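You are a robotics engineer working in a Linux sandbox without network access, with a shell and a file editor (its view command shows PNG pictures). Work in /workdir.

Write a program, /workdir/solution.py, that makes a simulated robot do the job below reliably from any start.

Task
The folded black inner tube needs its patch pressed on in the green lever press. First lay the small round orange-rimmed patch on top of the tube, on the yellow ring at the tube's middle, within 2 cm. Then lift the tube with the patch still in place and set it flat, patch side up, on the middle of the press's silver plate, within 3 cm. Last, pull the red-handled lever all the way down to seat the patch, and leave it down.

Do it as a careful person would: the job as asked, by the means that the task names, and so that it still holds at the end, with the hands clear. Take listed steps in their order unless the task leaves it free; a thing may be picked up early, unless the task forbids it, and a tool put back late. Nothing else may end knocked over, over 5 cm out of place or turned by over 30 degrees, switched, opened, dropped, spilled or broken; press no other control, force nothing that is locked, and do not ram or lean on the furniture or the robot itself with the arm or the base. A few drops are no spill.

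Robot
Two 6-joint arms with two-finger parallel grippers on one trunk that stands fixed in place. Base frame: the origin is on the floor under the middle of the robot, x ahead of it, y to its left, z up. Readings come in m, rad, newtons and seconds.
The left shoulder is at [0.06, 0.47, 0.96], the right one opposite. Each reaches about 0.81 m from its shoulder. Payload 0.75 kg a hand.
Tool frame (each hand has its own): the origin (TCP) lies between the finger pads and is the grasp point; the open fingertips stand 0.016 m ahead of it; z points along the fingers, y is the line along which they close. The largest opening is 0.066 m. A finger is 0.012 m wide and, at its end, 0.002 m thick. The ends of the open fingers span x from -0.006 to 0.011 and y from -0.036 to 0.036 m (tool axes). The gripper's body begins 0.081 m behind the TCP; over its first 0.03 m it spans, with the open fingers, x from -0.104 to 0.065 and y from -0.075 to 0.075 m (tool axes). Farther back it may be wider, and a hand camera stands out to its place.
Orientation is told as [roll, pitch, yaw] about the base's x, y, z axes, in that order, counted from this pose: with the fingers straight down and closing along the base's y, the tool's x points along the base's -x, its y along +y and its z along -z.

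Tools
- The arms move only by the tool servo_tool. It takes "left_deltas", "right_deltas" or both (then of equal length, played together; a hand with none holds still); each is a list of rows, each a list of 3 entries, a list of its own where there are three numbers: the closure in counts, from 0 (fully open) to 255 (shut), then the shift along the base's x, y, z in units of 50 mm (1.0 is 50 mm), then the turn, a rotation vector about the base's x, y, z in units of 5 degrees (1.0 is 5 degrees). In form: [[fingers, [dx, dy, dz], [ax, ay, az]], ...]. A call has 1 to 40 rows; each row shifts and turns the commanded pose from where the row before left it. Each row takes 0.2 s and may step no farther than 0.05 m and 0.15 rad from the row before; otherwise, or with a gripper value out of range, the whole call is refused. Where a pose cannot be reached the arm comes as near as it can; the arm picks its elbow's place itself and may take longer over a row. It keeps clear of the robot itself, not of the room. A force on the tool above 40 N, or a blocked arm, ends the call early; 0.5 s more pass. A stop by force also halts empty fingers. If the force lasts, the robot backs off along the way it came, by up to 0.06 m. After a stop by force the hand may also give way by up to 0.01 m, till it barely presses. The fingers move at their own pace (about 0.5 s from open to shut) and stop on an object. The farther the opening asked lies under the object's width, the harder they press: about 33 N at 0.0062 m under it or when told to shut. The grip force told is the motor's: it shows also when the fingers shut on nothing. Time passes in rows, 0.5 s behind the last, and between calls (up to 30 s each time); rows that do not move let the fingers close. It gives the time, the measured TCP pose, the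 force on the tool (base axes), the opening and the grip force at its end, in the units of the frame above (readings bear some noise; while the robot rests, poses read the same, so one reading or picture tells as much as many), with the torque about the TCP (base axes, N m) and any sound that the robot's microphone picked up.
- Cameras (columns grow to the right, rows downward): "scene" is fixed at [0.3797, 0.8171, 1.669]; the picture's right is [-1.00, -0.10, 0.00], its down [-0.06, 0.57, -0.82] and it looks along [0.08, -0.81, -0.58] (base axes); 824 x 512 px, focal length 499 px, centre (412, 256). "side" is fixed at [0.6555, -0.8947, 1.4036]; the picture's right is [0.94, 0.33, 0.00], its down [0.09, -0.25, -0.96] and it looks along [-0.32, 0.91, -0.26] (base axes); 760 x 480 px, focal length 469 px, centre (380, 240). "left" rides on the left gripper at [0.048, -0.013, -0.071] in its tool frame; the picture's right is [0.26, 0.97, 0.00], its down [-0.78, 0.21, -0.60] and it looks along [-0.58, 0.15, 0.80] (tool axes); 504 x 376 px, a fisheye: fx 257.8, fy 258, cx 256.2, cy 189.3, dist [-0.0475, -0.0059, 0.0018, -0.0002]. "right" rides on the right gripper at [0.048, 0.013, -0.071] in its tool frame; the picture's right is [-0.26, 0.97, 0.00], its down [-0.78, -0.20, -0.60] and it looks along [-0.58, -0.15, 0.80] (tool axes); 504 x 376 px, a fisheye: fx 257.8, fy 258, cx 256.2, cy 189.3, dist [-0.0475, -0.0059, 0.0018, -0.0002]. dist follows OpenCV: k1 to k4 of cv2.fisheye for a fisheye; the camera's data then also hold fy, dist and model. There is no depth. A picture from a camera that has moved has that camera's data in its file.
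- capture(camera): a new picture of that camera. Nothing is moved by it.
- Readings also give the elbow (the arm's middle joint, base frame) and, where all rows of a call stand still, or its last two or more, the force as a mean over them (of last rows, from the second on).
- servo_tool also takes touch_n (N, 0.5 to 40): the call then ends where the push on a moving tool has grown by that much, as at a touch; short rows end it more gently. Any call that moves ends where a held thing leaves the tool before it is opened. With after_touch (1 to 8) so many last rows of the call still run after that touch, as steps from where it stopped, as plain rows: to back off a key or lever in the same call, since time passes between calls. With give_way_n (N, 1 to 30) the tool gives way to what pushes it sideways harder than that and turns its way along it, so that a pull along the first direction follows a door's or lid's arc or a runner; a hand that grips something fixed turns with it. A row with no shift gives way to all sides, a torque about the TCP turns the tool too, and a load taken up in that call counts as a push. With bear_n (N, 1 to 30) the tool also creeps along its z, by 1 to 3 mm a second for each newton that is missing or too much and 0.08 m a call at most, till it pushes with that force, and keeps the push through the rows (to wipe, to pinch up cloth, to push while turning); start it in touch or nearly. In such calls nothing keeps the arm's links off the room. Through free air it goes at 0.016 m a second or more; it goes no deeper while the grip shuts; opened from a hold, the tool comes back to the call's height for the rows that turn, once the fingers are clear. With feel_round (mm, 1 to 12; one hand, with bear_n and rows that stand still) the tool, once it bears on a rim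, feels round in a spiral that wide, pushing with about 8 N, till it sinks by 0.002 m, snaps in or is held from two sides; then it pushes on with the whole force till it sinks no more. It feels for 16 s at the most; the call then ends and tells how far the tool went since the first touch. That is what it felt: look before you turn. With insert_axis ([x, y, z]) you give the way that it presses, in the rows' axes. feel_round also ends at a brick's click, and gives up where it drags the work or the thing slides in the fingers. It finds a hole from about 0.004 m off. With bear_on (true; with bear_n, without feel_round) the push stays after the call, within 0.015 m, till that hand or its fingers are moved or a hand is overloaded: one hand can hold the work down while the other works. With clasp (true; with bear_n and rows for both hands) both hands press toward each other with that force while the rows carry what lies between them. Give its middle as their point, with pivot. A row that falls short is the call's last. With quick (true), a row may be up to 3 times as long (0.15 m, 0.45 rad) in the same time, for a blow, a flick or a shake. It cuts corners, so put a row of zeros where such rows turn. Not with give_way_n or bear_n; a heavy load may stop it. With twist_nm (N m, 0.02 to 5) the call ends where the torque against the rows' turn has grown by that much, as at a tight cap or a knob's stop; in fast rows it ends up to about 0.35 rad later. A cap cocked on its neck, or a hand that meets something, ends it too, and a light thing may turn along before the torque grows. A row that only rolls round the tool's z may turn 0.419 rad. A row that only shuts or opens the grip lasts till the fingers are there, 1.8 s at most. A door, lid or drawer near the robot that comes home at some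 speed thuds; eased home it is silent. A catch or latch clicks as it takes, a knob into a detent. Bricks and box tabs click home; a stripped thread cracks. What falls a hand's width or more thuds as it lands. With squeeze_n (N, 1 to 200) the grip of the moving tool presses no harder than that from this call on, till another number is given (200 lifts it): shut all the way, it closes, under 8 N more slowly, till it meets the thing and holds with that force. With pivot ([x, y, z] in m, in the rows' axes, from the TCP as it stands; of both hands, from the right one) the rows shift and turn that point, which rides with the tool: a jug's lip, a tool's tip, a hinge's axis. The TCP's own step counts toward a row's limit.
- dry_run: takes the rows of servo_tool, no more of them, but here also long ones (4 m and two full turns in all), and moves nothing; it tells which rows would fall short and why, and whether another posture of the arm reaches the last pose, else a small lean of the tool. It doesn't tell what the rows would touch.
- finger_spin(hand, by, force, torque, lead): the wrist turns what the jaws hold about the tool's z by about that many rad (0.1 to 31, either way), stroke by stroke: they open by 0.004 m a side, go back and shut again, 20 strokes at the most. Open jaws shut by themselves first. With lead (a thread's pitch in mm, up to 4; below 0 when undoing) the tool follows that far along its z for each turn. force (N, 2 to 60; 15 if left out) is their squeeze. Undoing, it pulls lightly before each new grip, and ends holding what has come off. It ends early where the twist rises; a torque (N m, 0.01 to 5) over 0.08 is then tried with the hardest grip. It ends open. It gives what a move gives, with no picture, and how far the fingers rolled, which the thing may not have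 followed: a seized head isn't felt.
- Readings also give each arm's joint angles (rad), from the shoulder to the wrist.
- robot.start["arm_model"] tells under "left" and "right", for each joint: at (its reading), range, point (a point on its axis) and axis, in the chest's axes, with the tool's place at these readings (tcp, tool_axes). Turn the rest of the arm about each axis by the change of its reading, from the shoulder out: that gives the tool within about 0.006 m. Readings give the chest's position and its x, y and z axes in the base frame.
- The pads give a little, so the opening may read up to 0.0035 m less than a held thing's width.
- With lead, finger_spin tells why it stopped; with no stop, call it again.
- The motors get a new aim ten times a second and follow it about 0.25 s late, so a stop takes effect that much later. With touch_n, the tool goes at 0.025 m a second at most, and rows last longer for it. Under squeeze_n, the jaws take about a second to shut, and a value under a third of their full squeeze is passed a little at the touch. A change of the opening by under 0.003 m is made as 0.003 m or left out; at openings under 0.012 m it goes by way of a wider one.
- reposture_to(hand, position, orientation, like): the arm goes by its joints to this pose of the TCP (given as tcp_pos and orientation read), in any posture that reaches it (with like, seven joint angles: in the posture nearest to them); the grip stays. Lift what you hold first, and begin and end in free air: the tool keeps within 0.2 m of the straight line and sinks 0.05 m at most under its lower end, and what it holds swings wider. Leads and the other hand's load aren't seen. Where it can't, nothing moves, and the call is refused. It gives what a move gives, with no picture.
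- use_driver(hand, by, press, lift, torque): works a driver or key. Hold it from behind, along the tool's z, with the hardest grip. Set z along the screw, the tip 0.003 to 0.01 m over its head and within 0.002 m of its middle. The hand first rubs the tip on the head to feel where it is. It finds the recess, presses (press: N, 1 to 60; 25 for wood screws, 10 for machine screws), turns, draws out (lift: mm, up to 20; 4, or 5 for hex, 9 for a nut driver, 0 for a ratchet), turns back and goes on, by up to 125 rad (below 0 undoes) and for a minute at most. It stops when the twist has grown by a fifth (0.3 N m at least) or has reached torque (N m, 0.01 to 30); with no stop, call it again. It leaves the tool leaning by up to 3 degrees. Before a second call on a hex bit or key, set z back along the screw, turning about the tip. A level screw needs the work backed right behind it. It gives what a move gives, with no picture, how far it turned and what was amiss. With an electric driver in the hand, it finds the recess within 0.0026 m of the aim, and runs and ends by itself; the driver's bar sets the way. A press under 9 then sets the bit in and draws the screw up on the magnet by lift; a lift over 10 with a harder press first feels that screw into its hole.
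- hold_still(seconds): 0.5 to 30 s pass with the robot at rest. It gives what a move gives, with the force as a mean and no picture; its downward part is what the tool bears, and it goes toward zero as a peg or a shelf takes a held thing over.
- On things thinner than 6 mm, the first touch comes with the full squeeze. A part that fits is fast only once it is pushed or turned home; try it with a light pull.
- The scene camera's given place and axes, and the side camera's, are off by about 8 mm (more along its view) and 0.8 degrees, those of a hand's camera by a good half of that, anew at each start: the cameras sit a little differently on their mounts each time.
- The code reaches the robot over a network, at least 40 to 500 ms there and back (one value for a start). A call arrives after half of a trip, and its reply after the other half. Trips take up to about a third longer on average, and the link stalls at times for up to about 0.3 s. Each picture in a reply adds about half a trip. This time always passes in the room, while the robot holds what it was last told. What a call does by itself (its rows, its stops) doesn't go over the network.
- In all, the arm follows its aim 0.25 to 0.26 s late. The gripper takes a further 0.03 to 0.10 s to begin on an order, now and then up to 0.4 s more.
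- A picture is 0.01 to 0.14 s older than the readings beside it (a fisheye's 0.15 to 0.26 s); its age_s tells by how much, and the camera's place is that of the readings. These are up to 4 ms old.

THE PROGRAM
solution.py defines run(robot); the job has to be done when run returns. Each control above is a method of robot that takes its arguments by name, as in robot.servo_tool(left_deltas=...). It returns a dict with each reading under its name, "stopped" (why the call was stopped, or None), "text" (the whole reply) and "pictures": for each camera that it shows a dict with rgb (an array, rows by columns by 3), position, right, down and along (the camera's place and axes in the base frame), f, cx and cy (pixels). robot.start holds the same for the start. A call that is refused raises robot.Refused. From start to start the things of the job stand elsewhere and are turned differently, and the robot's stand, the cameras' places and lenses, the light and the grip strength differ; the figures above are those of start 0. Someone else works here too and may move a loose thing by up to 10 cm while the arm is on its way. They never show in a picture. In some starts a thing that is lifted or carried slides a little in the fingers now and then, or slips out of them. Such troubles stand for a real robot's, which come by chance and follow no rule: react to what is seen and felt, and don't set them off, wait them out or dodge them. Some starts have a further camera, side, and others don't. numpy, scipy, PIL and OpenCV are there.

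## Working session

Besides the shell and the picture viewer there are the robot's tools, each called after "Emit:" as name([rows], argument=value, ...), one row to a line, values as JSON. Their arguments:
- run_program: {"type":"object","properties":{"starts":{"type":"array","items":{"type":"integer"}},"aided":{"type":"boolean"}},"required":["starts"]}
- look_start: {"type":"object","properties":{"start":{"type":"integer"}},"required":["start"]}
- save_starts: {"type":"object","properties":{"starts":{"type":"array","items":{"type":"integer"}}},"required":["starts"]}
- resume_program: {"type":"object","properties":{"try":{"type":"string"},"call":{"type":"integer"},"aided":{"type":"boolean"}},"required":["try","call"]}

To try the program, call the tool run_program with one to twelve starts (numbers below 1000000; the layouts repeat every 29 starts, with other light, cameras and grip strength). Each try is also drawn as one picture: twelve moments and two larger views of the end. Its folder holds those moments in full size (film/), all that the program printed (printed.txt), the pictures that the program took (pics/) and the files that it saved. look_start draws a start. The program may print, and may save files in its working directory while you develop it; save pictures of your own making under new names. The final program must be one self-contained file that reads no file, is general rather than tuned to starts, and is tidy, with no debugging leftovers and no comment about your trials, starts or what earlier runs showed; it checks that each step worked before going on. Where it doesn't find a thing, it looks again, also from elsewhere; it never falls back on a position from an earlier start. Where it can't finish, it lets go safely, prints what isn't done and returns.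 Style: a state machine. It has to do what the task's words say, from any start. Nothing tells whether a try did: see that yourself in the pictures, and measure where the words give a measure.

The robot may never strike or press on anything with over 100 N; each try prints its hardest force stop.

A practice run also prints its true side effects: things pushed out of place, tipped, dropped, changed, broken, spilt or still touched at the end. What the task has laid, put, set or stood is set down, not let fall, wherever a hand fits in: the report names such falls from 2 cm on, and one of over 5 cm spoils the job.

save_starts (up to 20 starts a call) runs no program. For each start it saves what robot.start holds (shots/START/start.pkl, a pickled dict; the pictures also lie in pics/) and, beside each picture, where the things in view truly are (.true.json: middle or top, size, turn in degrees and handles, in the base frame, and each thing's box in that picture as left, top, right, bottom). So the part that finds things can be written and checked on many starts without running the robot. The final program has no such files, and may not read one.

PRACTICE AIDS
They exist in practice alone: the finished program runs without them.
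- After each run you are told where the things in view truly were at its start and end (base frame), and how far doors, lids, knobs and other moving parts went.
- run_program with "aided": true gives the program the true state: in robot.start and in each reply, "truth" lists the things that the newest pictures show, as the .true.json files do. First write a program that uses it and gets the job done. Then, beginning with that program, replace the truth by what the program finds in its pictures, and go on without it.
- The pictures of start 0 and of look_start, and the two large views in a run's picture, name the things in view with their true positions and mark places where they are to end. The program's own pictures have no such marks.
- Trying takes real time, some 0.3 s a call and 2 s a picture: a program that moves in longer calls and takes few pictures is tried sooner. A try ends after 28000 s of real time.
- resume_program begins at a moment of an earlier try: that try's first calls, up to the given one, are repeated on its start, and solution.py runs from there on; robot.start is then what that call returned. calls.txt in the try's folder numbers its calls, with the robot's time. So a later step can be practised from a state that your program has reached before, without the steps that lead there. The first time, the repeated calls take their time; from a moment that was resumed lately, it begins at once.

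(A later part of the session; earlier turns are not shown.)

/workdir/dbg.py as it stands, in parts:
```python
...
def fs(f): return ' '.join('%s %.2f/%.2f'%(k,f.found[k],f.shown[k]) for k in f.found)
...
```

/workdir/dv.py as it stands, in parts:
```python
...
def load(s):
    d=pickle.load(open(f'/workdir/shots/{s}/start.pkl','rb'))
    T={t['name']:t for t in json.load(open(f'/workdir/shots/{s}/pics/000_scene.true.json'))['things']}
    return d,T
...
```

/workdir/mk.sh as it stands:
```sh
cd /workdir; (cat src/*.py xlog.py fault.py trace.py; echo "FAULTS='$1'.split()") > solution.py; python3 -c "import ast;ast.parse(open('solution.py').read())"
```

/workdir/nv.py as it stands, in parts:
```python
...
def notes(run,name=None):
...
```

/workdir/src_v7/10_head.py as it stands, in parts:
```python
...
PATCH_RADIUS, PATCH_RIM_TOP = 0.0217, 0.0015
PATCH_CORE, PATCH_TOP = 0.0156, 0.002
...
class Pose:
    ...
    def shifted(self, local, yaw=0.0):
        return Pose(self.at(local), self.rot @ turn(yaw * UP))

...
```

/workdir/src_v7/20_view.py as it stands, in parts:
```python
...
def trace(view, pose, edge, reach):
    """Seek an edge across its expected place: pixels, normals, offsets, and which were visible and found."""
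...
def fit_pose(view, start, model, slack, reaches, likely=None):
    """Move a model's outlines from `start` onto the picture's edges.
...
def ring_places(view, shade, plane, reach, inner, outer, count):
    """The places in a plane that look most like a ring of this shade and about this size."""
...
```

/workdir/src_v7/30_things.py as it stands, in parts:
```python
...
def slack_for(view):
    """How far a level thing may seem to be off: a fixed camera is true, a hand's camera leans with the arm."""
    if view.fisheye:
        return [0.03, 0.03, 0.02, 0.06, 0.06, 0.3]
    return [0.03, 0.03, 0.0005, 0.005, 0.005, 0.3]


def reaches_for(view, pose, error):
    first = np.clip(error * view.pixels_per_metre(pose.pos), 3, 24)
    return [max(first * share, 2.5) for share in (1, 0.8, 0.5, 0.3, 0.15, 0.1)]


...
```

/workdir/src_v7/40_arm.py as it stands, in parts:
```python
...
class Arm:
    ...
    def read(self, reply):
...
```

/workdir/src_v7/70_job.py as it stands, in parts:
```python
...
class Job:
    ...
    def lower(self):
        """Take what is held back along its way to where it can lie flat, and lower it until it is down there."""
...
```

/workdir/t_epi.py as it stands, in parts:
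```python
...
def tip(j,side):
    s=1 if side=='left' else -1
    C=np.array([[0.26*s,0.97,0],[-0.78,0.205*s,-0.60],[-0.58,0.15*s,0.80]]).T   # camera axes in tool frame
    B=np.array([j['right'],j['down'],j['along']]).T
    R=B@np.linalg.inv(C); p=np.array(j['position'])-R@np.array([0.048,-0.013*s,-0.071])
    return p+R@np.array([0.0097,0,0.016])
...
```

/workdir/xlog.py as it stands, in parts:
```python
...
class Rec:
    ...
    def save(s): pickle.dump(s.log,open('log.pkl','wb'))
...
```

Emit:
run_program(starts=[400011,450123,500236,550350,600465,650581,700698,750816,800935,851055,901176,951298])

```text
start 400011: the program ran to its end; ended at 165 s after 117 calls; force stops 1, the hardest at 40 N; side effects: none; picture: runs/041_start400011/film.png
truly, at the start (base frame, m): tube patch middle [0.391, -0.154, 0.881], turned 139.0 degrees; folded inner tube middle [0.354, -0.01, 0.897], turned 90.0 degrees; vulcaniser plate top [0.44, 0.2, 0.9], turned -90.0 degrees; tube vulcaniser clamp lever middle [0.509, 0.2, 1.116], turned to 0.0 degrees (shut 0.0, open 40.0); tube vulcaniser switch middle [0.286, 0.32, 0.83], turned to 0.0 degrees (shut 0.0, open 90.0)
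truly, at the end (base frame, m): tube patch middle [0.429, 0.211, 0.909], turned -143.0 degrees; folded inner tube middle [0.425, 0.206, 0.917], turned 142.0 degrees; vulcaniser plate top [0.44, 0.2, 0.9], turned -90.0 degrees; tube vulcaniser clamp lever middle [0.48, 0.2, 1.009], turned to 38.1 degrees (shut 0.0, open 40.0); tube vulcaniser switch middle [0.286, 0.32, 0.83], turned to 0.0 degrees (shut 0.0, open 90.0)
truly, parts that move: tube vulcaniser clamp lever turns from 0 (shut) to 40 (open) degrees: 0 at the start, 0 to 38.2 on the way, 38.1 at the end; tube vulcaniser switch turns from 0 (shut) to 90 (open) degrees: 0 at the start, 0 to 0 on the way, 0 at the end
Done: the patch is on the tube, the tube is on the plate and the lever is down.

start 450123: the program ran to its end; ended at 125 s after 85 calls; force stops 1, the hardest at 40 N; side effects: none; picture: runs/041_start450123/film.png
truly, at the start (base frame, m): tube patch middle [0.391, -0.154, 0.881], turned 139.0 degrees; folded inner tube middle [0.354, -0.01, 0.897], turned 90.0 degrees; vulcaniser plate top [0.44, 0.2, 0.9], turned -90.0 degrees; tube vulcaniser clamp lever middle [0.509, 0.2, 1.116], turned to 0.0 degrees (shut 0.0, open 40.0); tube vulcaniser switch middle [0.286, 0.32, 0.83], turned to 0.0 degrees (shut 0.0, open 90.0)
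truly, at the end (base frame, m): tube patch middle [0.434, 0.211, 0.909], turned -145.0 degrees; folded inner tube middle [0.43, 0.206, 0.917], turned 141.0 degrees; vulcaniser plate top [0.44, 0.2, 0.9], turned -90.0 degrees; tube vulcaniser clamp lever middle [0.48, 0.2, 1.009], turned to 38.1 degrees (shut 0.0, open 40.0)
truly, parts that move: tube vulcaniser clamp lever turns from 0 (shut) to 40 (open) degrees: 0 at the start, 0 to 38.2 on the way, 38.1 at the end; tube vulcaniser switch turns from 0 (shut) to 90 (open) degrees: 0 at the start, 0 to 0 on the way, 0 at the end
Done: the patch is on the tube, the tube is on the plate and the lever is down.

start 500236: the program ran to its end; ended at 143 s after 88 calls; force stops 0; side effects: none; picture: runs/041_start500236/film.png
truly, at the start (base frame, m): tube patch middle [0.628, -0.148, 0.881], turned -90.0 degrees; folded inner tube middle [0.492, -0.029, 0.897], turned 90.0 degrees; vulcaniser plate top [0.54, 0.2, 0.9], turned -90.0 degrees; tube vulcaniser clamp lever middle [0.609, 0.2, 1.116], turned to 0.0 degrees (shut 0.0, open 40.0); tube vulcaniser switch middle [0.386, 0.32, 0.83], turned to 0.0 degrees (shut 0.0, open 90.0)
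truly, at the end (base frame, m): tube patch middle [0.525, 0.198, 0.909], turned -15.0 degrees; folded inner tube middle [0.527, 0.199, 0.917], turned 149.0 degrees; vulcaniser plate top [0.54, 0.2, 0.9], turned -90.0 degrees; tube vulcaniser clamp lever middle [0.58, 0.2, 1.009], turned to 38.2 degrees (shut 0.0, open 40.0); tube vulcaniser switch middle [0.386, 0.32, 0.83], turned to 0.0 degrees (shut 0.0, open 90.0)
truly, parts that move: tube vulcaniser clamp lever turns from 0 (shut) to 40 (open) degrees: 0 at the start, 0 to 38.3 on the way, 38.2 at the end; tube vulcaniser switch turns from 0 (shut) to 90 (open) degrees: 0 at the start, 0 to 0 on the way, 0 at the end
Done: the patch is on the tube, the tube is on the plate and the lever is down.

start 550350: the program ran to its end; ended at 145 s after 86 calls; force stops 1, the hardest at 40 N; side effects: none; picture: runs/041_start550350/film.png
truly, at the start (base frame, m): tube patch middle [0.611, -0.113, 0.881], turned -23.0 degrees; folded inner tube middle [0.491, -0.007, 0.897], turned 90.0 degrees; vulcaniser plate top [0.54, 0.2, 0.9], turned -90.0 degrees; tube vulcaniser clamp lever middle [0.609, 0.2, 1.116], turned to 0.0 degrees (shut 0.0, open 40.0); tube vulcaniser switch middle [0.386, 0.32, 0.83], turned to 0.0 degrees (shut 0.0, open 90.0)
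truly, at the end (base frame, m): tube patch middle [0.514, 0.194, 0.909], turned 45.0 degrees; folded inner tube middle [0.522, 0.197, 0.917], turned 149.0 degrees; vulcaniser plate top [0.54, 0.2, 0.9], turned -90.0 degrees; tube vulcaniser clamp lever middle [0.58, 0.2, 1.008], turned to 38.3 degrees (shut 0.0, open 40.0); tube vulcaniser switch middle [0.386, 0.32, 0.83], turned to 0.0 degrees (shut 0.0, open 90.0)
truly, parts that move: tube vulcaniser clamp lever turns from 0 (shut) to 40 (open) degrees: 0 at the start, 0 to 38.3 on the way, 38.3 at the end; tube vulcaniser switch turns from 0 (shut) to 90 (open) degrees: 0 at the start, 0 to 0 on the way, 0 at the end
Done: the patch is on the tube, the tube is on the plate and the lever is down.

start 600465: the program ran to its end; ended at 130 s after 90 calls; force stops 1, the hardest at 40 N; side effects: none; picture: runs/041_start600465/film.png
truly, at the start (base frame, m): tube patch middle [0.452, -0.17, 0.881], turned -2.0 degrees; folded inner tube middle [0.561, -0.091, 0.897], turned 90.0 degrees; vulcaniser plate top [0.54, 0.2, 0.9], turned -90.0 degrees; tube vulcaniser clamp lever middle [0.609, 0.2, 1.116], turned to 0.0 degrees (shut 0.0, open 40.0); tube vulcaniser switch middle [0.386, 0.32, 0.83], turned to 0.0 degrees (shut 0.0, open 90.0)
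truly, at the end (base frame, m): tube patch middle [0.529, 0.201, 0.909], turned 35.0 degrees; folded inner tube middle [0.527, 0.199, 0.917], turned 133.0 degrees; vulcaniser plate top [0.54, 0.2, 0.9], turned -90.0 degrees; tube vulcaniser clamp lever middle [0.58, 0.2, 1.009], turned to 38.1 degrees (shut 0.0, open 40.0); tube vulcaniser switch middle [0.386, 0.32, 0.83], turned to 0.0 degrees (shut 0.0, open 90.0)
truly, parts that move: tube vulcaniser clamp lever turns from 0 (shut) to 40 (open) degrees: 0 at the start, 0 to 38.2 on the way, 38.1 at the end; tube vulcaniser switch turns from 0 (shut) to 90 (open) degrees: 0 at the start, 0 to 0 on the way, 0 at the end
Done: the patch is on the tube, the tube is on the plate and the lever is down.

start 650581: the program ran to its end; ended at 109 s after 79 calls; force stops 1, the hardest at 40 N; side effects: none; picture: runs/041_start650581/film.png
truly, at the start (base frame, m): tube patch middle [0.48, -0.046, 0.881], turned 90.0 degrees; folded inner tube middle [0.551, 0.082, 0.897], turned 90.0 degrees; vulcaniser plate top [0.59, 0.35, 0.9], turned -90.0 degrees; tube vulcaniser clamp lever middle [0.659, 0.35, 1.116], turned to 0.0 degrees (shut 0.0, open 40.0); tube vulcaniser switch middle [0.436, 0.47, 0.83], turned to 0.0 degrees (shut 0.0, open 90.0)
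truly, at the end (base frame, m): tube patch middle [0.574, 0.353, 0.909], turned 153.0 degrees; folded inner tube middle [0.576, 0.354, 0.917], turned 141.0 degrees; vulcaniser plate top [0.59, 0.35, 0.9], turned -90.0 degrees; tube vulcaniser clamp lever middle [0.63, 0.35, 1.009], turned to 38.2 degrees (shut 0.0, open 40.0); tube vulcaniser switch middle [0.436, 0.47, 0.83], turned to 0.0 degrees (shut 0.0, open 90.0)
truly, parts that move: tube vulcaniser clamp lever turns from 0 (shut) to 40 (open) degrees: 0 at the start, 0 to 38.2 on the way, 38.2 at the end; tube vulcaniser switch turns from 0 (shut) to 90 (open) degrees: 0 at the start, 0 to 0 on the way, 0 at the end
Done: the patch is on the tube, the tube is on the plate and the lever is down.

start 700698: the program ran to its end; ended at 215 s after 133 calls; force stops 1, the hardest at 40 N; side effects: none; picture: runs/041_start700698/film.png
truly, at the start (base frame, m): tube patch middle [0.642, -0.149, 0.881], turned 62.0 degrees; folded inner tube middle [0.548, 0.008, 0.897], turned 90.0 degrees; vulcaniser plate top [0.59, 0.25, 0.9], turned -90.0 degrees; tube vulcaniser clamp lever middle [0.659, 0.25, 1.116], turned to 0.0 degrees (shut 0.0, open 40.0); tube vulcaniser switch middle [0.436, 0.37, 0.83], turned to 0.0 degrees (shut 0.0, open 90.0)
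truly, at the end (base frame, m): tube patch middle [0.583, 0.25, 0.909], turned 123.0 degrees; folded inner tube middle [0.574, 0.25, 0.917], turned 137.0 degrees; vulcaniser plate top [0.59, 0.25, 0.9], turned -90.0 degrees; tube vulcaniser clamp lever middle [0.63, 0.25, 1.009], turned to 38.1 degrees (shut 0.0, open 40.0); tube vulcaniser switch middle [0.436, 0.37, 0.83], turned to 0.0 degrees (shut 0.0, open 90.0)
truly, parts that move: tube vulcaniser clamp lever turns from 0 (shut) to 40 (open) degrees: 0 at the start, 0 to 38.2 on the way, 38.1 at the end; tube vulcaniser switch turns from 0 (shut) to 90 (open) degrees: 0 at the start, 0 to 0 on the way, 0 at the end
Done: the patch is on the tube, the tube is on the plate and the lever is down.

start 750816: the program ran to its end; ended at 135 s after 91 calls; force stops 2, the hardest at 40 N; side effects: none; picture: runs/041_start750816/film.png
truly, at the start (base frame, m): tube patch middle [0.531, -0.137, 0.881], turned 1.0 degrees; folded inner tube middle [0.505, 0.02, 0.897], turned 90.0 degrees; vulcaniser plate top [0.59, 0.25, 0.9], turned -90.0 degrees; tube vulcaniser clamp lever middle [0.659, 0.25, 1.116], turned to 0.0 degrees (shut 0.0, open 40.0); tube vulcaniser switch middle [0.436, 0.37, 0.83], turned to 0.0 degrees (shut 0.0, open 90.0)
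truly, at the end (base frame, m): tube patch middle [0.572, 0.258, 0.909], turned 62.0 degrees; folded inner tube middle [0.575, 0.257, 0.917], turned 139.0 degrees; vulcaniser plate top [0.59, 0.25, 0.9], turned -90.0 degrees; tube vulcaniser clamp lever middle [0.63, 0.25, 1.009], turned to 38.2 degrees (shut 0.0, open 40.0); tube vulcaniser switch middle [0.436, 0.37, 0.83], turned to 0.0 degrees (shut 0.0, open 90.0)
truly, parts that move: tube vulcaniser clamp lever turns from 0 (shut) to 40 (open) degrees: 0 at the start, 0 to 38.3 on the way, 38.2 at the end; tube vulcaniser switch turns from 0 (shut) to 90 (open) degrees: 0 at the start, 0 to 0 on the way, 0 at the end
Done: the patch is on the tube, the tube is on the plate and the lever is down.

start 800935: the program ran to its end; ended at 128 s after 87 calls; force stops 1, the hardest at 40 N; side effects: none; picture: runs/041_start800935/film.png
truly, at the start (base frame, m): tube patch middle [0.589, -0.068, 0.881], turned -149.0 degrees; folded inner tube middle [0.486, 0.061, 0.897], turned 90.0 degrees; vulcaniser plate top [0.59, 0.3, 0.9], turned -90.0 degrees; tube vulcaniser clamp lever middle [0.659, 0.3, 1.116], turned to 0.0 degrees (shut 0.0, open 40.0); tube vulcaniser switch middle [0.436, 0.42, 0.83], turned to 0.0 degrees (shut 0.0, open 90.0)
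truly, at the end (base frame, m): tube patch middle [0.574, 0.308, 0.909], turned -81.0 degrees; folded inner tube middle [0.575, 0.307, 0.917], turned 143.0 degrees; vulcaniser plate top [0.59, 0.3, 0.9], turned -90.0 degrees; tube vulcaniser clamp lever middle [0.63, 0.3, 1.009], turned to 38.2 degrees (shut 0.0, open 40.0); tube vulcaniser switch middle [0.436, 0.42, 0.83], turned to 0.0 degrees (shut 0.0, open 90.0)
truly, parts that move: tube vulcaniser clamp lever turns from 0 (shut) to 40 (open) degrees: 0 at the start, 0 to 38.2 on the way, 38.2 at the end; tube vulcaniser switch turns from 0 (shut) to 90 (open) degrees: 0 at the start, 0 to 0 on the way, 0 at the end
Done: the patch is on the tube, the tube is on the plate and the lever is down.

start 851055: the program ran to its end; ended at 233 s after 151 calls; force stops 1, the hardest at 40 N; side effects: none; picture: runs/041_start851055/film.png
truly, at the start (base frame, m): tube patch middle [0.628, -0.097, 0.881], turned -82.0 degrees; folded inner tube middle [0.64, 0.098, 0.897], turned 90.0 degrees; vulcaniser plate top [0.64, 0.3, 0.9], turned -90.0 degrees; tube vulcaniser clamp lever middle [0.709, 0.3, 1.116], turned to 0.0 degrees (shut 0.0, open 40.0); tube vulcaniser switch middle [0.486, 0.42, 0.83], turned to 0.0 degrees (shut 0.0, open 90.0)
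truly, at the end (base frame, m): tube patch middle [0.63, 0.307, 0.909], turned 27.0 degrees; folded inner tube middle [0.632, 0.304, 0.917], turned 149.0 degrees; vulcaniser plate top [0.64, 0.3, 0.9], turned -90.0 degrees; tube vulcaniser clamp lever middle [0.68, 0.3, 1.009], turned to 38.1 degrees (shut 0.0, open 40.0); tube vulcaniser switch middle [0.486, 0.42, 0.83], turned to 0.0 degrees (shut 0.0, open 90.0)
truly, parts that move: tube vulcaniser clamp lever turns from 0 (shut) to 40 (open) degrees: 0 at the start, 0 to 38.2 on the way, 38.1 at the end; tube vulcaniser switch turns from 0 (shut) to 90 (open) degrees: 0 at the start, 0 to 0 on the way, 0 at the end
Done: the patch is on the tube, the tube is on the plate and the lever is down.

start 901176: the program ran to its end; ended at 149 s after 101 calls; force stops 1, the hardest at 40 N; side effects: none; picture: runs/041_start901176/film.png
truly, at the start (base frame, m): tube patch middle [0.597, -0.115, 0.881], turned -39.0 degrees; folded inner tube middle [0.568, 0.036, 0.897], turned 90.0 degrees; vulcaniser plate top [0.59, 0.25, 0.9], turned -90.0 degrees; tube vulcaniser clamp lever middle [0.659, 0.25, 1.116], turned to 0.0 degrees (shut 0.0, open 40.0); tube vulcaniser switch middle [0.436, 0.37, 0.83], turned to 0.0 degrees (shut 0.0, open 90.0)
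truly, at the end (base frame, m): tube patch middle [0.567, 0.259, 0.909], turned -13.0 degrees; folded inner tube middle [0.569, 0.252, 0.917], turned 139.0 degrees; vulcaniser plate top [0.59, 0.25, 0.9], turned -90.0 degrees; tube vulcaniser clamp lever middle [0.63, 0.25, 1.008], turned to 38.2 degrees (shut 0.0, open 40.0); tube vulcaniser switch middle [0.436, 0.37, 0.83], turned to 0.0 degrees (shut 0.0, open 90.0)
truly, parts that move: tube vulcaniser clamp lever turns from 0 (shut) to 40 (open) degrees: 0 at the start, 0 to 38.3 on the way, 38.2 at the end; tube vulcaniser switch turns from 0 (shut) to 90 (open) degrees: 0 at the start, 0 to 0 on the way, 0 at the end
Done: the patch is on the tube, the tube is on the plate and the lever is down.

start 951298: the program ran to its end; ended at 494 s after 303 calls; force stops 1, the hardest at 40 N; side effects: none; picture: runs/041_start951298/film.png
truly, at the start (base frame, m): tube patch middle [0.621, -0.071, 0.881], turned 157.0 degrees; folded inner tube middle [0.586, 0.079, 0.897], turned 90.0 degrees; vulcaniser plate top [0.59, 0.3, 0.9], turned -90.0 degrees; tube vulcaniser clamp lever middle [0.659, 0.3, 1.116], turned to 0.0 degrees (shut 0.0, open 40.0); tube vulcaniser switch middle [0.436, 0.42, 0.83], turned to 0.0 degrees (shut 0.0, open 90.0)
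truly, at the end (base frame, m): tube patch middle [0.581, 0.301, 0.909], turned -148.0 degrees; folded inner tube middle [0.577, 0.302, 0.917], turned 145.0 degrees; vulcaniser plate top [0.59, 0.3, 0.9], turned -90.0 degrees; tube vulcaniser clamp lever middle [0.63, 0.3, 1.009], turned to 38.1 degrees (shut 0.0, open 40.0); tube vulcaniser switch middle [0.436, 0.42, 0.83], turned to 0.0 degrees (shut 0.0, open 90.0)
truly, parts that move: tube vulcaniser clamp lever turns from 0 (shut) to 40 (open) degrees: 0 at the start, 0 to 38.2 on the way, 38.1 at the end; tube vulcaniser switch turns from 0 (shut) to 90 (open) degrees: 0 at the start, 0 to 0 on the way, 0 at the end
Done: the patch is on the tube, the tube is on the plate and the lever is down.
```

```bash
cd /workdir && python3 t_epi.py 041 | cut -c1-260; cat > t_seq.py <<'E'
import sys,glob,re,json,numpy as np
src=open('t_epi.py').read().split('def episodes')[0]; exec(src)
d=sys.argv[1]; o=[]
for f in sorted(glob.glob(d+'/pics/*.json')):
    m=re.search(r'(\d+)_(\w+)\.json$',f)
    if int(m[1])==0: continue
    if m[2] in('left','right'): o.append('%s%s %s'%(m[1],m[2][0],' '.join('%d'%v for v in np.round(tip(json.load(open(f)),m[2])*1e3))))
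    else: o.append(m[1]+m[2])
print(' | '.join(o))
E
python3 t_seq.py runs/041_start951298
```

```text
041_start400011 r:set(146mm,16) l:nolift(6) l:nolift(5) l:set(176mm,16) 
041_start450123 r:set(145mm,14) l:set(183mm,17) 
041_start500236 r:set(184mm,17) l:set(190mm,22) 
041_start550350 r:set(161mm,17) l:set(173mm,20) 
041_start600465 r:set(138mm,12) l:set(277mm,27) 
041_start650581 l:set(149mm,18) l:set(245mm,24) 
041_start700698 r:set(188mm,18) l:SLIP(71mm,-2) l:SLIP(14mm,4) l:set(107mm,36) 
041_start750816 l:nolift(1) r:set(163mm,15) l:set(210mm,19) 
041_start800935 r:set(164mm,17) l:set(216mm,16) 
041_start851055 r:set(116mm,25) l:set(164mm,16) l:nolift(5) l:SLIP(1mm,0) l:set(178mm,17) 
041_start901176 r:SLIP(0mm,0) r:set(134mm,16) l:set(199mm,18) 
041_start951298 r:set(169mm,24) l:nolift(1) l:set(126mm,17) l:set(176mm,22) l:set(26mm,19) 
001scene | 004r 373 -36 996 | 006r 537 -148 975 | 010r 602 -94 907 | 012r 619 -92 892 | 014r 624 -88 880 | 017r 630 -85 873 | 022r 631 -85 897 | 024r 585 -47 896 | 027r 543 -13 898 | 029r 500 24 895 | 032r 498 22 872 | 038r 443 -32 985 | 042l 452 340 999 | 045l 425 92 994 | 047l 409 61 983 | 050l 458 112 979 | 053l 468 48 918 | 059l 459 35 987 | 062l 489 55 985 | 065l 488 -10 920 | 068l 497 -9 904 | 070l 499 -13 884 | 072l 506 -17 879 | 078l 507 -20 909 | 081l 547 36 903 | 083l 584 84 906 | 085l 585 81 889 | 092l 508 92 1003 | 094l 429 203 1005 | 097l 393 39 984 | 099l 444 370 997 | 100scene | 102l 506 93 995 | 105l 422 190 1007 | 107l 381 19 982 | 110l 437 360 1000 | 111scene | 113l 499 87 986 | 115l 423 187 1007 | 118l 381 14 983 | 120l 435 363 1004 | 121scene | 123l 500 84 986 | 125l 423 186 1007 | 128l 333 7 979 | 130l 441 359 999 | 131scene | 133l 502 85 983 | 135l 421 188 1007 | 138l 335 -2 985 | 140l 437 358 1006 | 141scene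 | 143l 503 80 982 | 145l 454 163 1004 | 148l 338 -5 991 | 151l 565 176 921 | 153l 569 167 911 | 155l 578 167 897 | 158l 584 165 888 | 160l 585 165 888 | 163l 585 163 927 | 165l 517 184 935 | 167l 490 247 933 | 170l 469 301 928 | 172l 521 327 920 | 174l 520 329 908 | 180l 465 320 1021 | 182l 438 326 1021 | 184l 428 252 1008 | 186l 486 210 1010 | 188l 481 393 1019 | 189scene | 191l 442 331 1021 | 193l 433 258 1007 | 195l 482 393 1019 | 198l 490 216 1007 | 199scene | 201l 441 333 1016 | 203l 434 262 1014 | 205l 483 394 1018 | 208l 490 218 1009 | 209scene | 211l 441 334 1016 | 213l 435 262 1014 | 215l 481 394 1019 | 217l 490 218 1010 | 219scene | 221l 443 333 1018 | 223l 434 264 1013 | 225l 481 393 1018 | 227l 492 219 998 | 228scene | 230l 440 333 1015 | 232l 435 262 1013 | 234l 482 392 1018 | 236l 492 217 1014 | 237scene | 239l 441 334 1018 | 241l 434 264 1013 | 243l 482 391 1020 | 245l 495 218 1015 | 246scene | 248l 442 332 1018 | 250l 433 262 1013 | 252l 482 391 1021 | 254l 491 218 1002 | 255scene | 257l 441 333 1019 | 259l 433 263 1013 | 261l 482 395 1020 | 263l 492 216 1015 | 264scene | 266l 442 334 1018 | 268l 434 264 1014 | 270l 481 394 1019 | 272l 490 220 1009 | 275l 497 318 949 | 278l 508 320 929 | 280l 516 326 912 | 282l 520 330 903 | 284l 524 330 904 | 286l 521 330 907 | 288l 520 330 907 | 291l 520 328 925 | 293l 508 353 928 | 295l 507 353 907 | 301l 464 338 1015 | 303l 427 348 1020 | 305l 495 384 1012 | 307l 420 280 1013 | 309l 445 212 1010 | 310scene | 312l 424 351 1021 | 314l 495 386 1012 | 316l 507 309 1258 | 318l 570 311 1269 | 335l 409 315 1085
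```

View /workdir/runs/041_start951298/film.png

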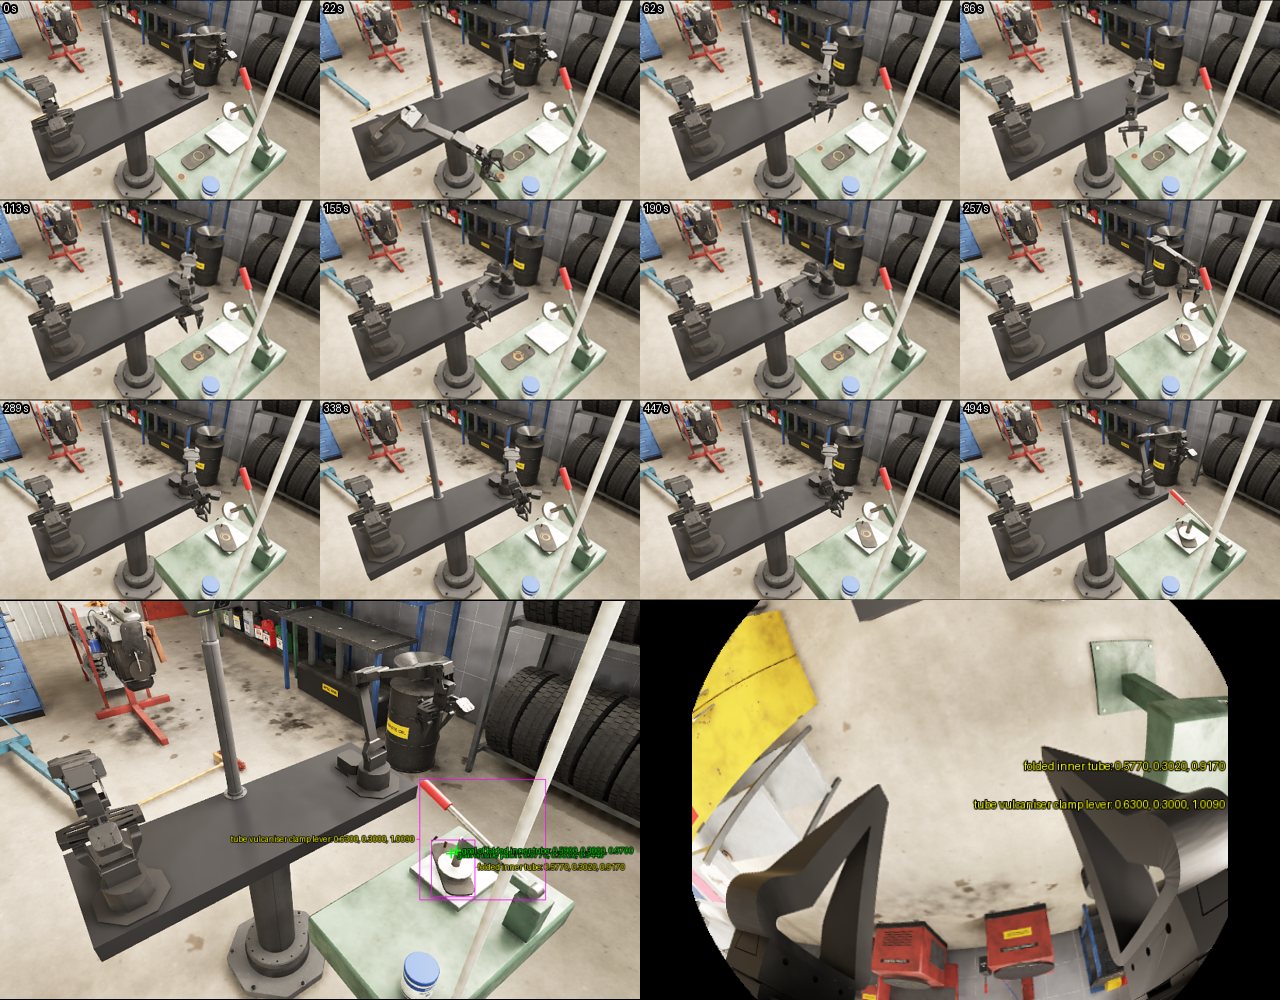

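```bash
cd /workdir && python3 - <<'E'
from PIL import Image
d='runs/041_start951298/pics/'
names=['092_left','094_left','102_left','145_left','191_left','193_left','195_left','198_left','272_left']
W=Image.new('RGB',(504*3,376*3))
for i,n in enumerate(names): W.paste(Image.open(d+n+'.png'),(504*(i%3),376*(i//3)))
W.save('view/m951.png')
E
cat lib.py | head -30; cat nv.py | head -50
```

```text
import glob as _g
exec(compile(''.join(open(f).read() for f in sorted(_g.glob('/workdir/src/*.py'))),'/workdir/_all.py','exec'))
open('/workdir/_all.py','w').write(''.join(open(f).read() for f in sorted(_g.glob('/workdir/src/*.py'))))
from dbg import *
import glob,sys
def notes(run,name=None):
    d=glob.glob(f'/workdir/runs/{run}*')[0]
    L=pickle.load(open(d+'/log.pkl','rb')); N=pickle.load(open(d+'/notes.pkl','rb'))
    T={}
    for idx,nm,ok,guess,cam,cam2,res,blind in N:
        if name and nm!=name: continue
        r=L[idx][2]
        if not r.get('pictures'): continue
        pic=list(r['pictures'].values())[0]
        v=View(pic); v.camera=Pose(*cam); v.blind=np.unpackbits(blind)[:v.blind.size].reshape(v.blind.shape).astype(np.float32)
        T={}
        for n,k,rr in L[:idx+1]:
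            for t in rr.get('truth') or []: T[t['name']]=t
        yield dict(idx=idx,name=nm,ok=ok,guess=guess and Pose(*guess),view=v,cam2=Pose(*cam2),res=res and Pose(*res),T=T,cam=list(r['pictures'])[0])
def full(v,items,label='',k=1.0):
    im=np.asarray(v.picture['rgb']).copy()
    im[v.blind>0]=(im[v.blind>0]*0.6+np.array([0,0,60])).astype(np.uint8)
    im=cv2.resize(im,None,fx=k,fy=k,interpolation=cv2.INTER_CUBIC)
    for pose,model,col in items:
        if pose is None or pose is False: continue
        for e in model(pose.local(v.camera.pos)):
            uv,n,off,vis,f=trace(v,pose,e,3.4)
            for p,o,vv,ff in zip(uv,off,vis,f):
                q=np.clip(p*k,-999,3000)
                cv2.circle(im,(int(q[0]),int(q[1])),1,col or ((0,255,0) if ff and abs(o)<1.6 else (255,0,255) if vv else (0,0,255)),-1)
    if v.fisheye: im=im[::-1,::-1].copy()
    cv2.putText(im,label,(3,14),0,.5,(0,255,255),2); return im
if __name__=='__main__':
    M={'press':plate_model,'tube':tube_model,'patch':patch_model}
    run,name=sys.argv[1:3]; lo,hi=(int(a) for a in sys.argv[3:5]); ims=[]
    for n in notes(run,name):
        if not(lo<=n['idx']<=hi) or not n['view'].fisheye: continue
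        v=n['view']; g=n['guess']
        if g is not None and n['ok']: g=Pose(*(lambda p:(p.pos,p.rot))(n['cam2']@v.camera.inverse()@g))
        v.camera=n['cam2']
        ims.append(full(v,[(g,M[name],(255,255,0)),(n['res'],M[name],None)],'%d %s'%(n['idx'],n['ok'])))
    print(len(ims)); show(ims[:16],4)
```

View /workdir/view/m951.png

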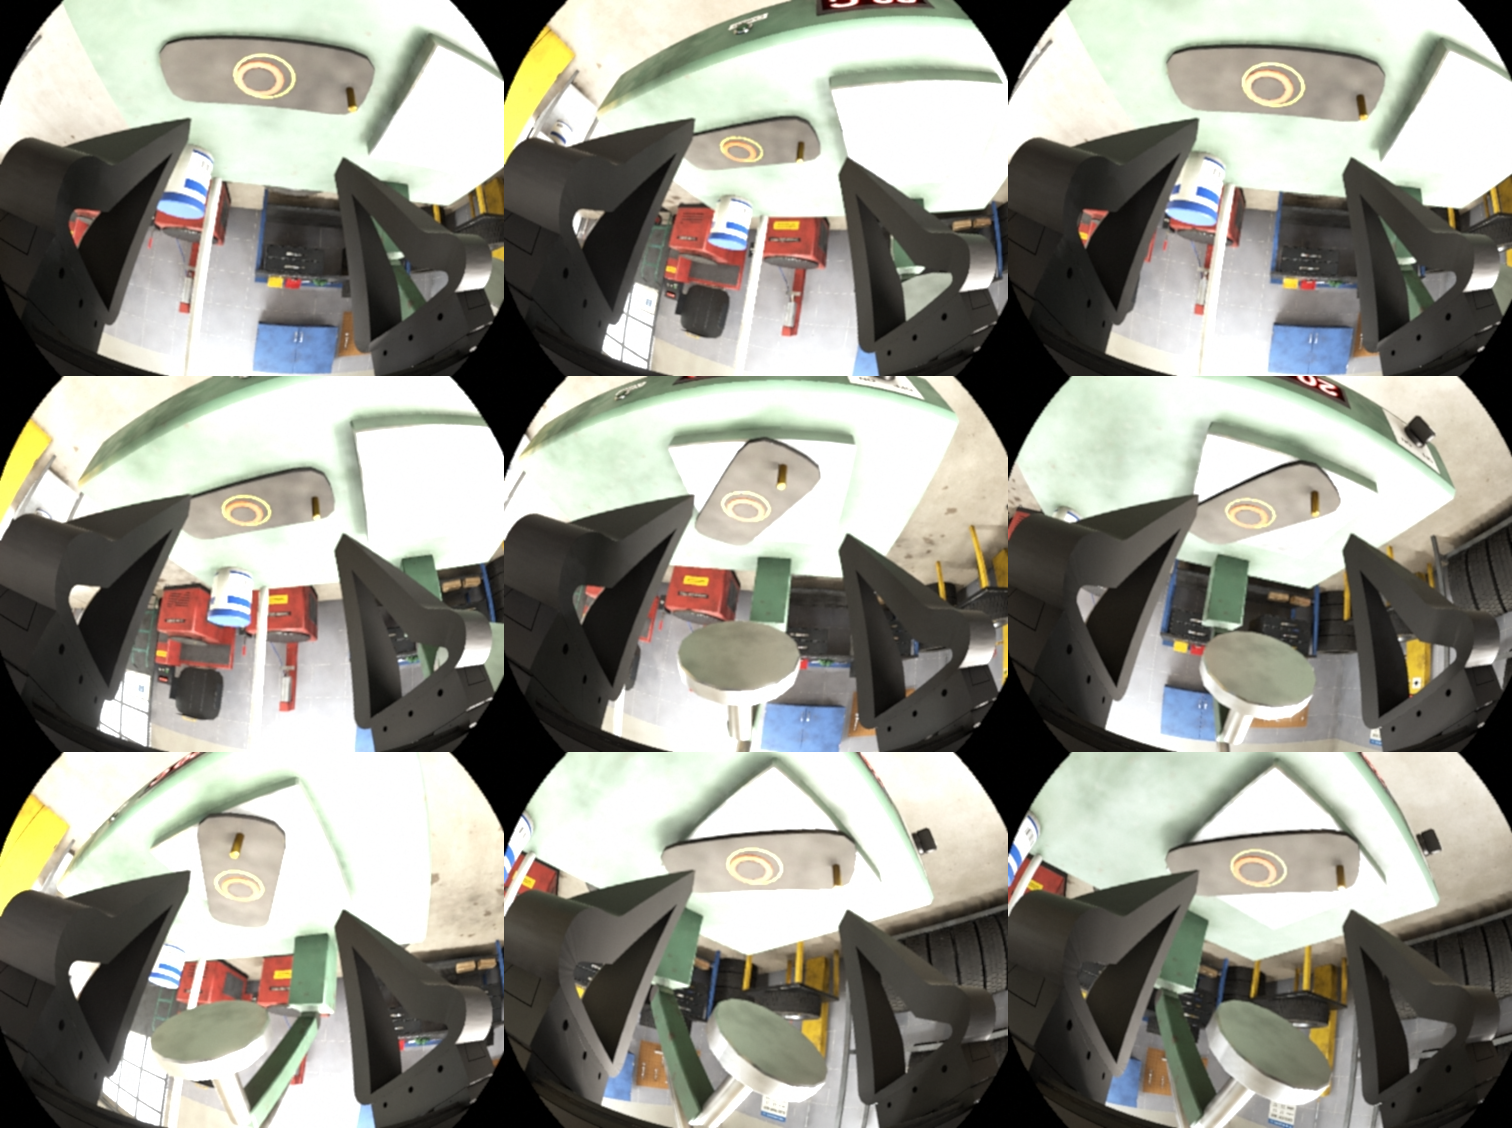

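```bash
cd /workdir && sh mk.sh "" && cat dbg.py | head -30
```

```text
from lib import *
def overlay(v,items,centre=None,half=70,size=380,label=''):
    """items: (pose, model)"""
    c=v.project(items[0][0].pos) if centre is None else centre
    k=size/(2*half); M=np.array([[k,0,-(c[0]-half)*k],[0,k,-(c[1]-half)*k]])
    im=cv2.warpAffine(np.asarray(v.picture['rgb']),M,(size,size),flags=cv2.INTER_CUBIC)
    for pose,model in items:
        if pose is None: continue
        for e in model(pose.local(v.camera.pos)):
            uv,n,off,vis,f=trace(v,pose,e,3.4)
            for p,nn,o,vv,ff in zip(uv,n,off,vis,f):
                q=(p-c+half)*k
                cv2.circle(im,(int(q[0]),int(q[1])),1,(0,255,0) if ff and abs(o)<1.2 else (255,0,255) if vv else (0,0,255),-1)
    if v.fisheye: im=im[::-1,::-1].copy()
    cv2.putText(im,label,(3,14),0,.5,(0,255,255),1); return im
def show(L,cols=4):
    L=list(L)
    while len(L)%cols: L.append(np.zeros_like(L[0]))
    cv2.imwrite('/workdir/view/z.png',np.vstack([np.hstack(L[i:i+cols]) for i in range(0,len(L),cols)])[...,::-1])
def fs(f): return ' '.join('%s %.2f/%.2f'%(k,f.found[k],f.shown[k]) for k in f.found)
import pickle
R0=np.diag([-1.,1.,-1.])
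def toolpose(r,h): return Pose(np.array(r[h+'_tcp_pos']),Rotation.from_euler('xyz',r[h+'_orientation']).as_matrix()@R0)
def mount_of(pic,tool,w):
    v=View(pic); seen=fingertip_offset(v,tool,w)
    return None if seen is None else v.camera.inverse()@tool@seen.inverse()@v.camera
def handview(pic,tool,w,mount):
    v=View(pic,mount)
    for hull in finger_hulls(w): v.hide(tool.at(hull),4)
    return v
```

Emit:
run_program(starts=[951298], aided=true)

```text
start 951298: the program ran to its end; ended at 576 s after 354 calls; force stops 1, the hardest at 40 N; side effects: none; picture: runs/042_start951298/film.png
truly, at the start (base frame, m): tube patch middle [0.621, -0.071, 0.881], turned 157.0 degrees; folded inner tube middle [0.586, 0.079, 0.897], turned 90.0 degrees; vulcaniser plate top [0.59, 0.3, 0.9], turned -90.0 degrees; tube vulcaniser clamp lever middle [0.659, 0.3, 1.116], turned to 0.0 degrees (shut 0.0, open 40.0); tube vulcaniser switch middle [0.436, 0.42, 0.83], turned to 0.0 degrees (shut 0.0, open 90.0)
truly, at the end (base frame, m): tube patch middle [0.575, 0.305, 0.909], turned -136.0 degrees; folded inner tube middle [0.568, 0.307, 0.917], turned 142.0 degrees; vulcaniser plate top [0.59, 0.3, 0.9], turned -90.0 degrees; tube vulcaniser clamp lever middle [0.63, 0.3, 1.009], turned to 38.2 degrees (shut 0.0, open 40.0); tube vulcaniser switch middle [0.436, 0.42, 0.83], turned to 0.0 degrees (shut 0.0, open 90.0)
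truly, parts that move: tube vulcaniser clamp lever turns from 0 (shut) to 40 (open) degrees: 0 at the start, 0 to 38.2 on the way, 38.2 at the end; tube vulcaniser switch turns from 0 (shut) to 90 (open) degrees: 0 at the start, 0 to 0 on the way, 0 at the end
Done: the patch is on the tube, the tube is on the plate and the lever is down.
CREEP -15,5 -22,7 | -15,5 -22,7 | -15,5 -22,7
pick(patch r 44 R) withdraw(43) pick(patch l 38) abandon_grasp put_down withdraw(58) pick(patch l 44) abandon_grasp put_down withdraw(58) pick(patch l 44) withdraw(42) pick(tube l 50) withdraw(6) pick(tube l 50) withdraw(6) pick(tube l 50) withdraw(6) [-15,5 -22,7] release_lever(38) H37.9
t 576 believed misses 8.1 9.4 mounts [True, True]
```

```bash
cd /workdir && python3 - <<'E'
import re
rows={}
for l in open('runs/042_start951298/trace.txt'):
    p=l.split(); i=int(p[0])
    if p[2] in('saw','no'): rows.setdefault(i,[]).append((p[3][:2].upper() if p[2]=='saw' else '-')+(' '.join(re.findall(r'err (\[.*?\])',l)).replace(' ','') if p[3]=='tube' else ''))
    elif p[2] in ('PICK','SURVEY','LIFT','GRIP_LEVER','WITHDRAW','ABANDON_GRASP'): rows.setdefault(i,[]).append(p[2].lower())
print(' | '.join('%d %s'%(i,' '.join(v)) for i,v in rows.items())[:3800])
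E
cat > t_br.py <<'E'
from nv import *
k=0
for n in notes('042_start951298','patch'):
    v=n['view']; g=n['guess']
    if not v.fisheye or n['ok'] or g is None or n['idx']>175: continue
    o=[]
    for place in ring_places(v,"orange",g,0.14,PATCH_CORE,PATCH_RADIUS,3):
        s=g.shifted(place); f=fit_pose(v,s,patch_model,slack_for(v)[:5]+[1e-4],reaches_for(v,s,0.006))
        o.append('%s %s'%(np.round(place[:2]*1e3).astype(int),fs(f)))
    print(n['idx'],' ; '.join(o))
E
python3 t_br.py | cut -c1-200 | head -30
```

```text
0 survey | 1 TU[0.7,1.3] PA | 3 PR TU[14.9,7.5] PA | 5 PR TU[3.5,7.1] PA pick | 8 PA | 10 PA | 12 PA | 14 PA lift | 18 TU[8.0,8.4] | 20 TU[10.0,8.5] | 22 - | 24 TU[17.3,9.7] | 26 TU[19.2,9.9] withdraw | 31 PR TU[4.6,4.6] PA | 34 PR TU[-3.0,6.3] PA | 36 PR TU[-5.9,3.3] - | 38 - TU[3.1,8.6] - | 40 - TU[1.1,-4.1] PA pick | 43 - abandon_grasp withdraw | 48 PR TU[1.6,-1.3] PA pick | 51 PA | 53 - abandon_grasp withdraw | 58 - TU[-3.1,0.4] PA pick | 61 PA | 63 PA | 65 PA | 67 PA lift | 71 - | 73 TU[0.7,-2.9] | 75 TU[-2.0,-4.0] | 77 TU[-1.0,-5.0] | 79 TU[-1.3,-4.7] | 81 TU[-0.7,-5.4] withdraw | 86 - TU[3.6,-3.4] - | 88 PR TU[-0.1,-1.4] PA pick | 91 TU[7.4,-4.7] | 93 TU[7.5,-5.2] | 95 TU[7.4,-5.4] | 97 TU[7.4,-6.0] lift | 114 withdraw | 119 - TU[9.9,-3.5] - | 121 - TU[9.9,-2.3] - | 123 PR TU[0.6,-1.2] - | 125 - TU[8.0,-3.8] - | 127 - TU[12.2,-3.9] - survey | 128 - | 129 PA | 131 PR TU[1.1,-0.6] - | 133 PR TU[0.8,-1.3] PA pick | 136 TU[13.1,-4.6] | 138 TU[14.0,-5.5] | 140 TU[14.3,-5.7] | 142 TU[13.6,-6.3] lift | 152 withdraw | 157 - - - | 159 PR - - | 161 - TU[5.3,-1.8] - | 163 - TU[2.8,-2.8] - | 165 - TU[2.3,-2.8] - | 167 PR TU[0.6,-0.9] - | 169 - TU[2.4,-2.0] - survey | 170 PA | 172 - TU[2.1,-1.4] - | 174 PR TU[0.0,-1.0] - | 176 PR TU[0.3,-1.0] - | 178 -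 TU[2.3,-1.6] - survey | 179 PA | 181 - TU[1.3,-1.1] - | 183 PR TU[-0.0,-0.9] PA pick | 186 TU[7.5,-4.4] | 188 TU[7.2,-5.7] | 190 TU[8.0,-5.6] | 192 TU[8.1,-5.6] lift | 200 withdraw | 205 PR TU[0.5,-1.0] - | 207 PR TU[0.4,-0.7] - | 209 - TU[2.6,-1.9] - | 211 - TU[2.1,-0.4] - | 213 - TU[2.2,-0.7] - survey | 214 - | 215 PA | 217 PR TU[0.7,-0.7] - | 219 PR TU[0.1,-1.6] - | 221 PR TU[0.8,-1.0] - | 223 - TU[2.6,-0.5] - survey | 224 - | 225 PA | 227 PR TU[0.7,-0.8] - | 229 PR TU[0.8,-1.6] - | 231 PR TU[1.2,-1.2] - | 233 PR TU[1.4,0.1] - survey | 234 PA | 236 PR TU[0.7,-0.6] - | 238 PR TU[0.5,-2.0] - | 240 - TU[1.6,-0.6] - | 242 - TU[2.1,0.1] - survey | 243 - | 244 PA | 246 - TU[3.6,-1.1] - | 248 PR TU[0.1,-1.3] - | 250 PR TU[1.1,-1.3] - | 252 - TU[2.2,-1.4] - survey | 253 PA | 255 PR TU[0.6,-1.2] - | 257 PR TU[-0.1,-1.8] - | 259 - TU[2.0,-1.9] - | 261 - TU[2.6,-1.2] - survey | 262 PA | 264 PR TU[0.5,-1.0] - | 266 PR TU[0.2,-1.8] - | 268 PR TU[0.4,-1.1] - | 270 - TU[1.9,-1.0] - survey | 271 - | 272 PA | 274 - TU[2.5,-1.7] - | 276 PR TU[0.2,-1.5] - | 278 PR TU[1.0,-1.1] - | 280 - TU[2.2,-0.9] - survey | 281 PA | 283 - TU[0.6,-2.2] - | 285 PR TU[0.3,-1.8] - | 287 - TU[2.1,-1.6] - | 289 - TU[2.8,-1.5] - survey | 290 - | 291 PA | 293 PR TU[0.8,-1.0] - | 295 - TU[2.0,-2.1] - | 297 PR TU[0.9,-0.9] - | 299 - TU[1.7,-0.5] - survey | 300 PA | 302 PR TU[0.4,-0.9] - | 304 - TU[1.8,-2.5] - | 306 - TU[2.0,-0.5] - | 308 PR TU[0.9,-0.2] - survey | 309 - | 310 PA | 312 PR TU[0.9,-0.6] - | 314 PR TU[0.5,-1.6] - | 316 - TU[2.2,-0.5] - | 318 - TU[2.7,0.6] - survey | 319 - | 320 PA | 322 - TU[2.6,-1.0] - | 324 PR TU[1.0,-1.8] - | 326 PR TU[1.1,-0.7] PA grip_lever
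36 [-1 -3] rim 0.73/1.00 core 0.47/1.00 ; [-5 23] rim 0.15/1.00 core 0.00/1.00 ; [ -57 -129] rim 0.21/0.67 core 0.00/0.72
38 [-63 113] rim 0.12/0.48 core 0.16/0.47 ; [ -1 -23] rim 0.19/1.00 core 0.00/1.00 ; [-33  91] rim 0.21/1.00 core 0.38/1.00
43 [ -7 -85] rim 0.17/0.42 core 0.41/0.41 ; [-125  -51] rim 0.21/0.88 core 0.16/1.00 ; [-85  25] rim 0.08/0.29 core 0.06/0.16
53 [ 1 -3] rim 0.50/1.00 core 1.00/1.00 ; [ 15 -91] rim 0.27/0.42 core 0.09/0.34 ; [ 77 -93] rim 0.17/1.00 core 0.28/1.00
86 [-5  3] rim 0.69/1.00 core 0.25/1.00 ; [-13  27] rim 0.23/1.00 core 0.12/1.00 ; [ 1 99] rim 0.15/1.00 core 0.12/1.00
119 [-53 117] rim 0.00/0.25 core 0.00/0.00 ; [ 23 139] rim 0.10/0.35 core 0.03/0.28 ; [-1  7] rim 0.60/1.00 core 0.22/1.00
121 [-53 117] rim 0.00/0.58 core 0.00/0.62 ; [-3  7] rim 0.65/1.00 core 0.22/1.00 ; [-73 -47] rim 0.00/0.77 core 0.28/0.94
123 [-1  3] rim 0.54/1.00 core 0.66/1.00 ; [-11 117] rim 0.02/0.83 core 0.19/1.00 ; [-7 33] rim 0.06/1.00 core 0.31/1.00
125 [-57 119] rim 0.21/0.60 core 0.00/0.62 ; [-3  5] rim 0.67/1.00 core 0.25/1.00 ; [-23  23] rim 0.08/1.00 core 0.31/1.00
127 [-95 123] rim 0.04/0.31 core 0.03/0.19 ; [-71  99] rim 0.40/0.94 core 0.00/1.00 ; [-5  5] rim 0.69/1.00 core 0.28/1.00
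131 [-129   -3] rim 0.25/0.29 core 0.06/0.12 ; [-133  -29] rim 0.19/0.38 core 0.16/0.34 ; [-99 -33] rim 0.08/0.83 core 0.28/1.00
157 [-23   5] rim 0.71/1.00 core 0.19/1.00 ; [-49   3] rim 0.02/1.00 core 0.31/1.00 ; [-75  51] rim 0.21/1.00 core 0.09/1.00
159 [-129   15] rim 0.21/1.00 core 0.19/1.00 ; [-83  49] rim 0.38/1.00 core 0.16/1.00 ; [-59  61] rim 0.17/1.00 core 0.06/1.00
161 [-7 -5] rim 0.67/1.00 core 0.25/1.00 ; [-33  -9] rim 0.06/1.00 core 0.25/1.00 ; [-135    9] rim 0.08/0.40 core 0.00/0.34
163 [-135   -1] rim 0.00/0.33 core 0.00/0.22 ; [-9 -1] rim 0.62/1.00 core 0.25/1.00 ; [ 13 -85] rim 0.00/0.75 core 0.19/0.84
165 [-137   55] rim 0.10/0.31 core 0.06/0.19 ; [-7  1] rim 0.75/1.00 core 0.25/1.00 ; [-117   17] rim 0.08/1.00 core 0.12/1.00
167 [-3 -1] rim 0.54/1.00 core 0.72/1.00 ; [-45  53] rim 0.27/1.00 core 0.00/1.00 ; [-133    3] rim 0.12/0.46 core 0.00/0.44
169 [-125  -23] rim 0.19/0.73 core 0.12/0.84 ; [-9 -3] rim 0.62/1.00 core 0.22/1.00 ; [-43  65] rim 0.15/1.00 core 0.28/1.00
172 [-133  -23] rim 0.02/0.25 core 0.03/0.03 ; [-9 -1] rim 0.71/1.00 core 0.19/1.00 ; [ 23 -83] rim 0.00/0.65 core 0.09/0.72
174 [-1 -1] rim 0.56/1.00 core 0.62/1.00 ; [-123   13] rim 0.02/0.83 core 0.28/1.00 ; [-75  29] rim 0.42/1.00 core 0.00/1.00
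```

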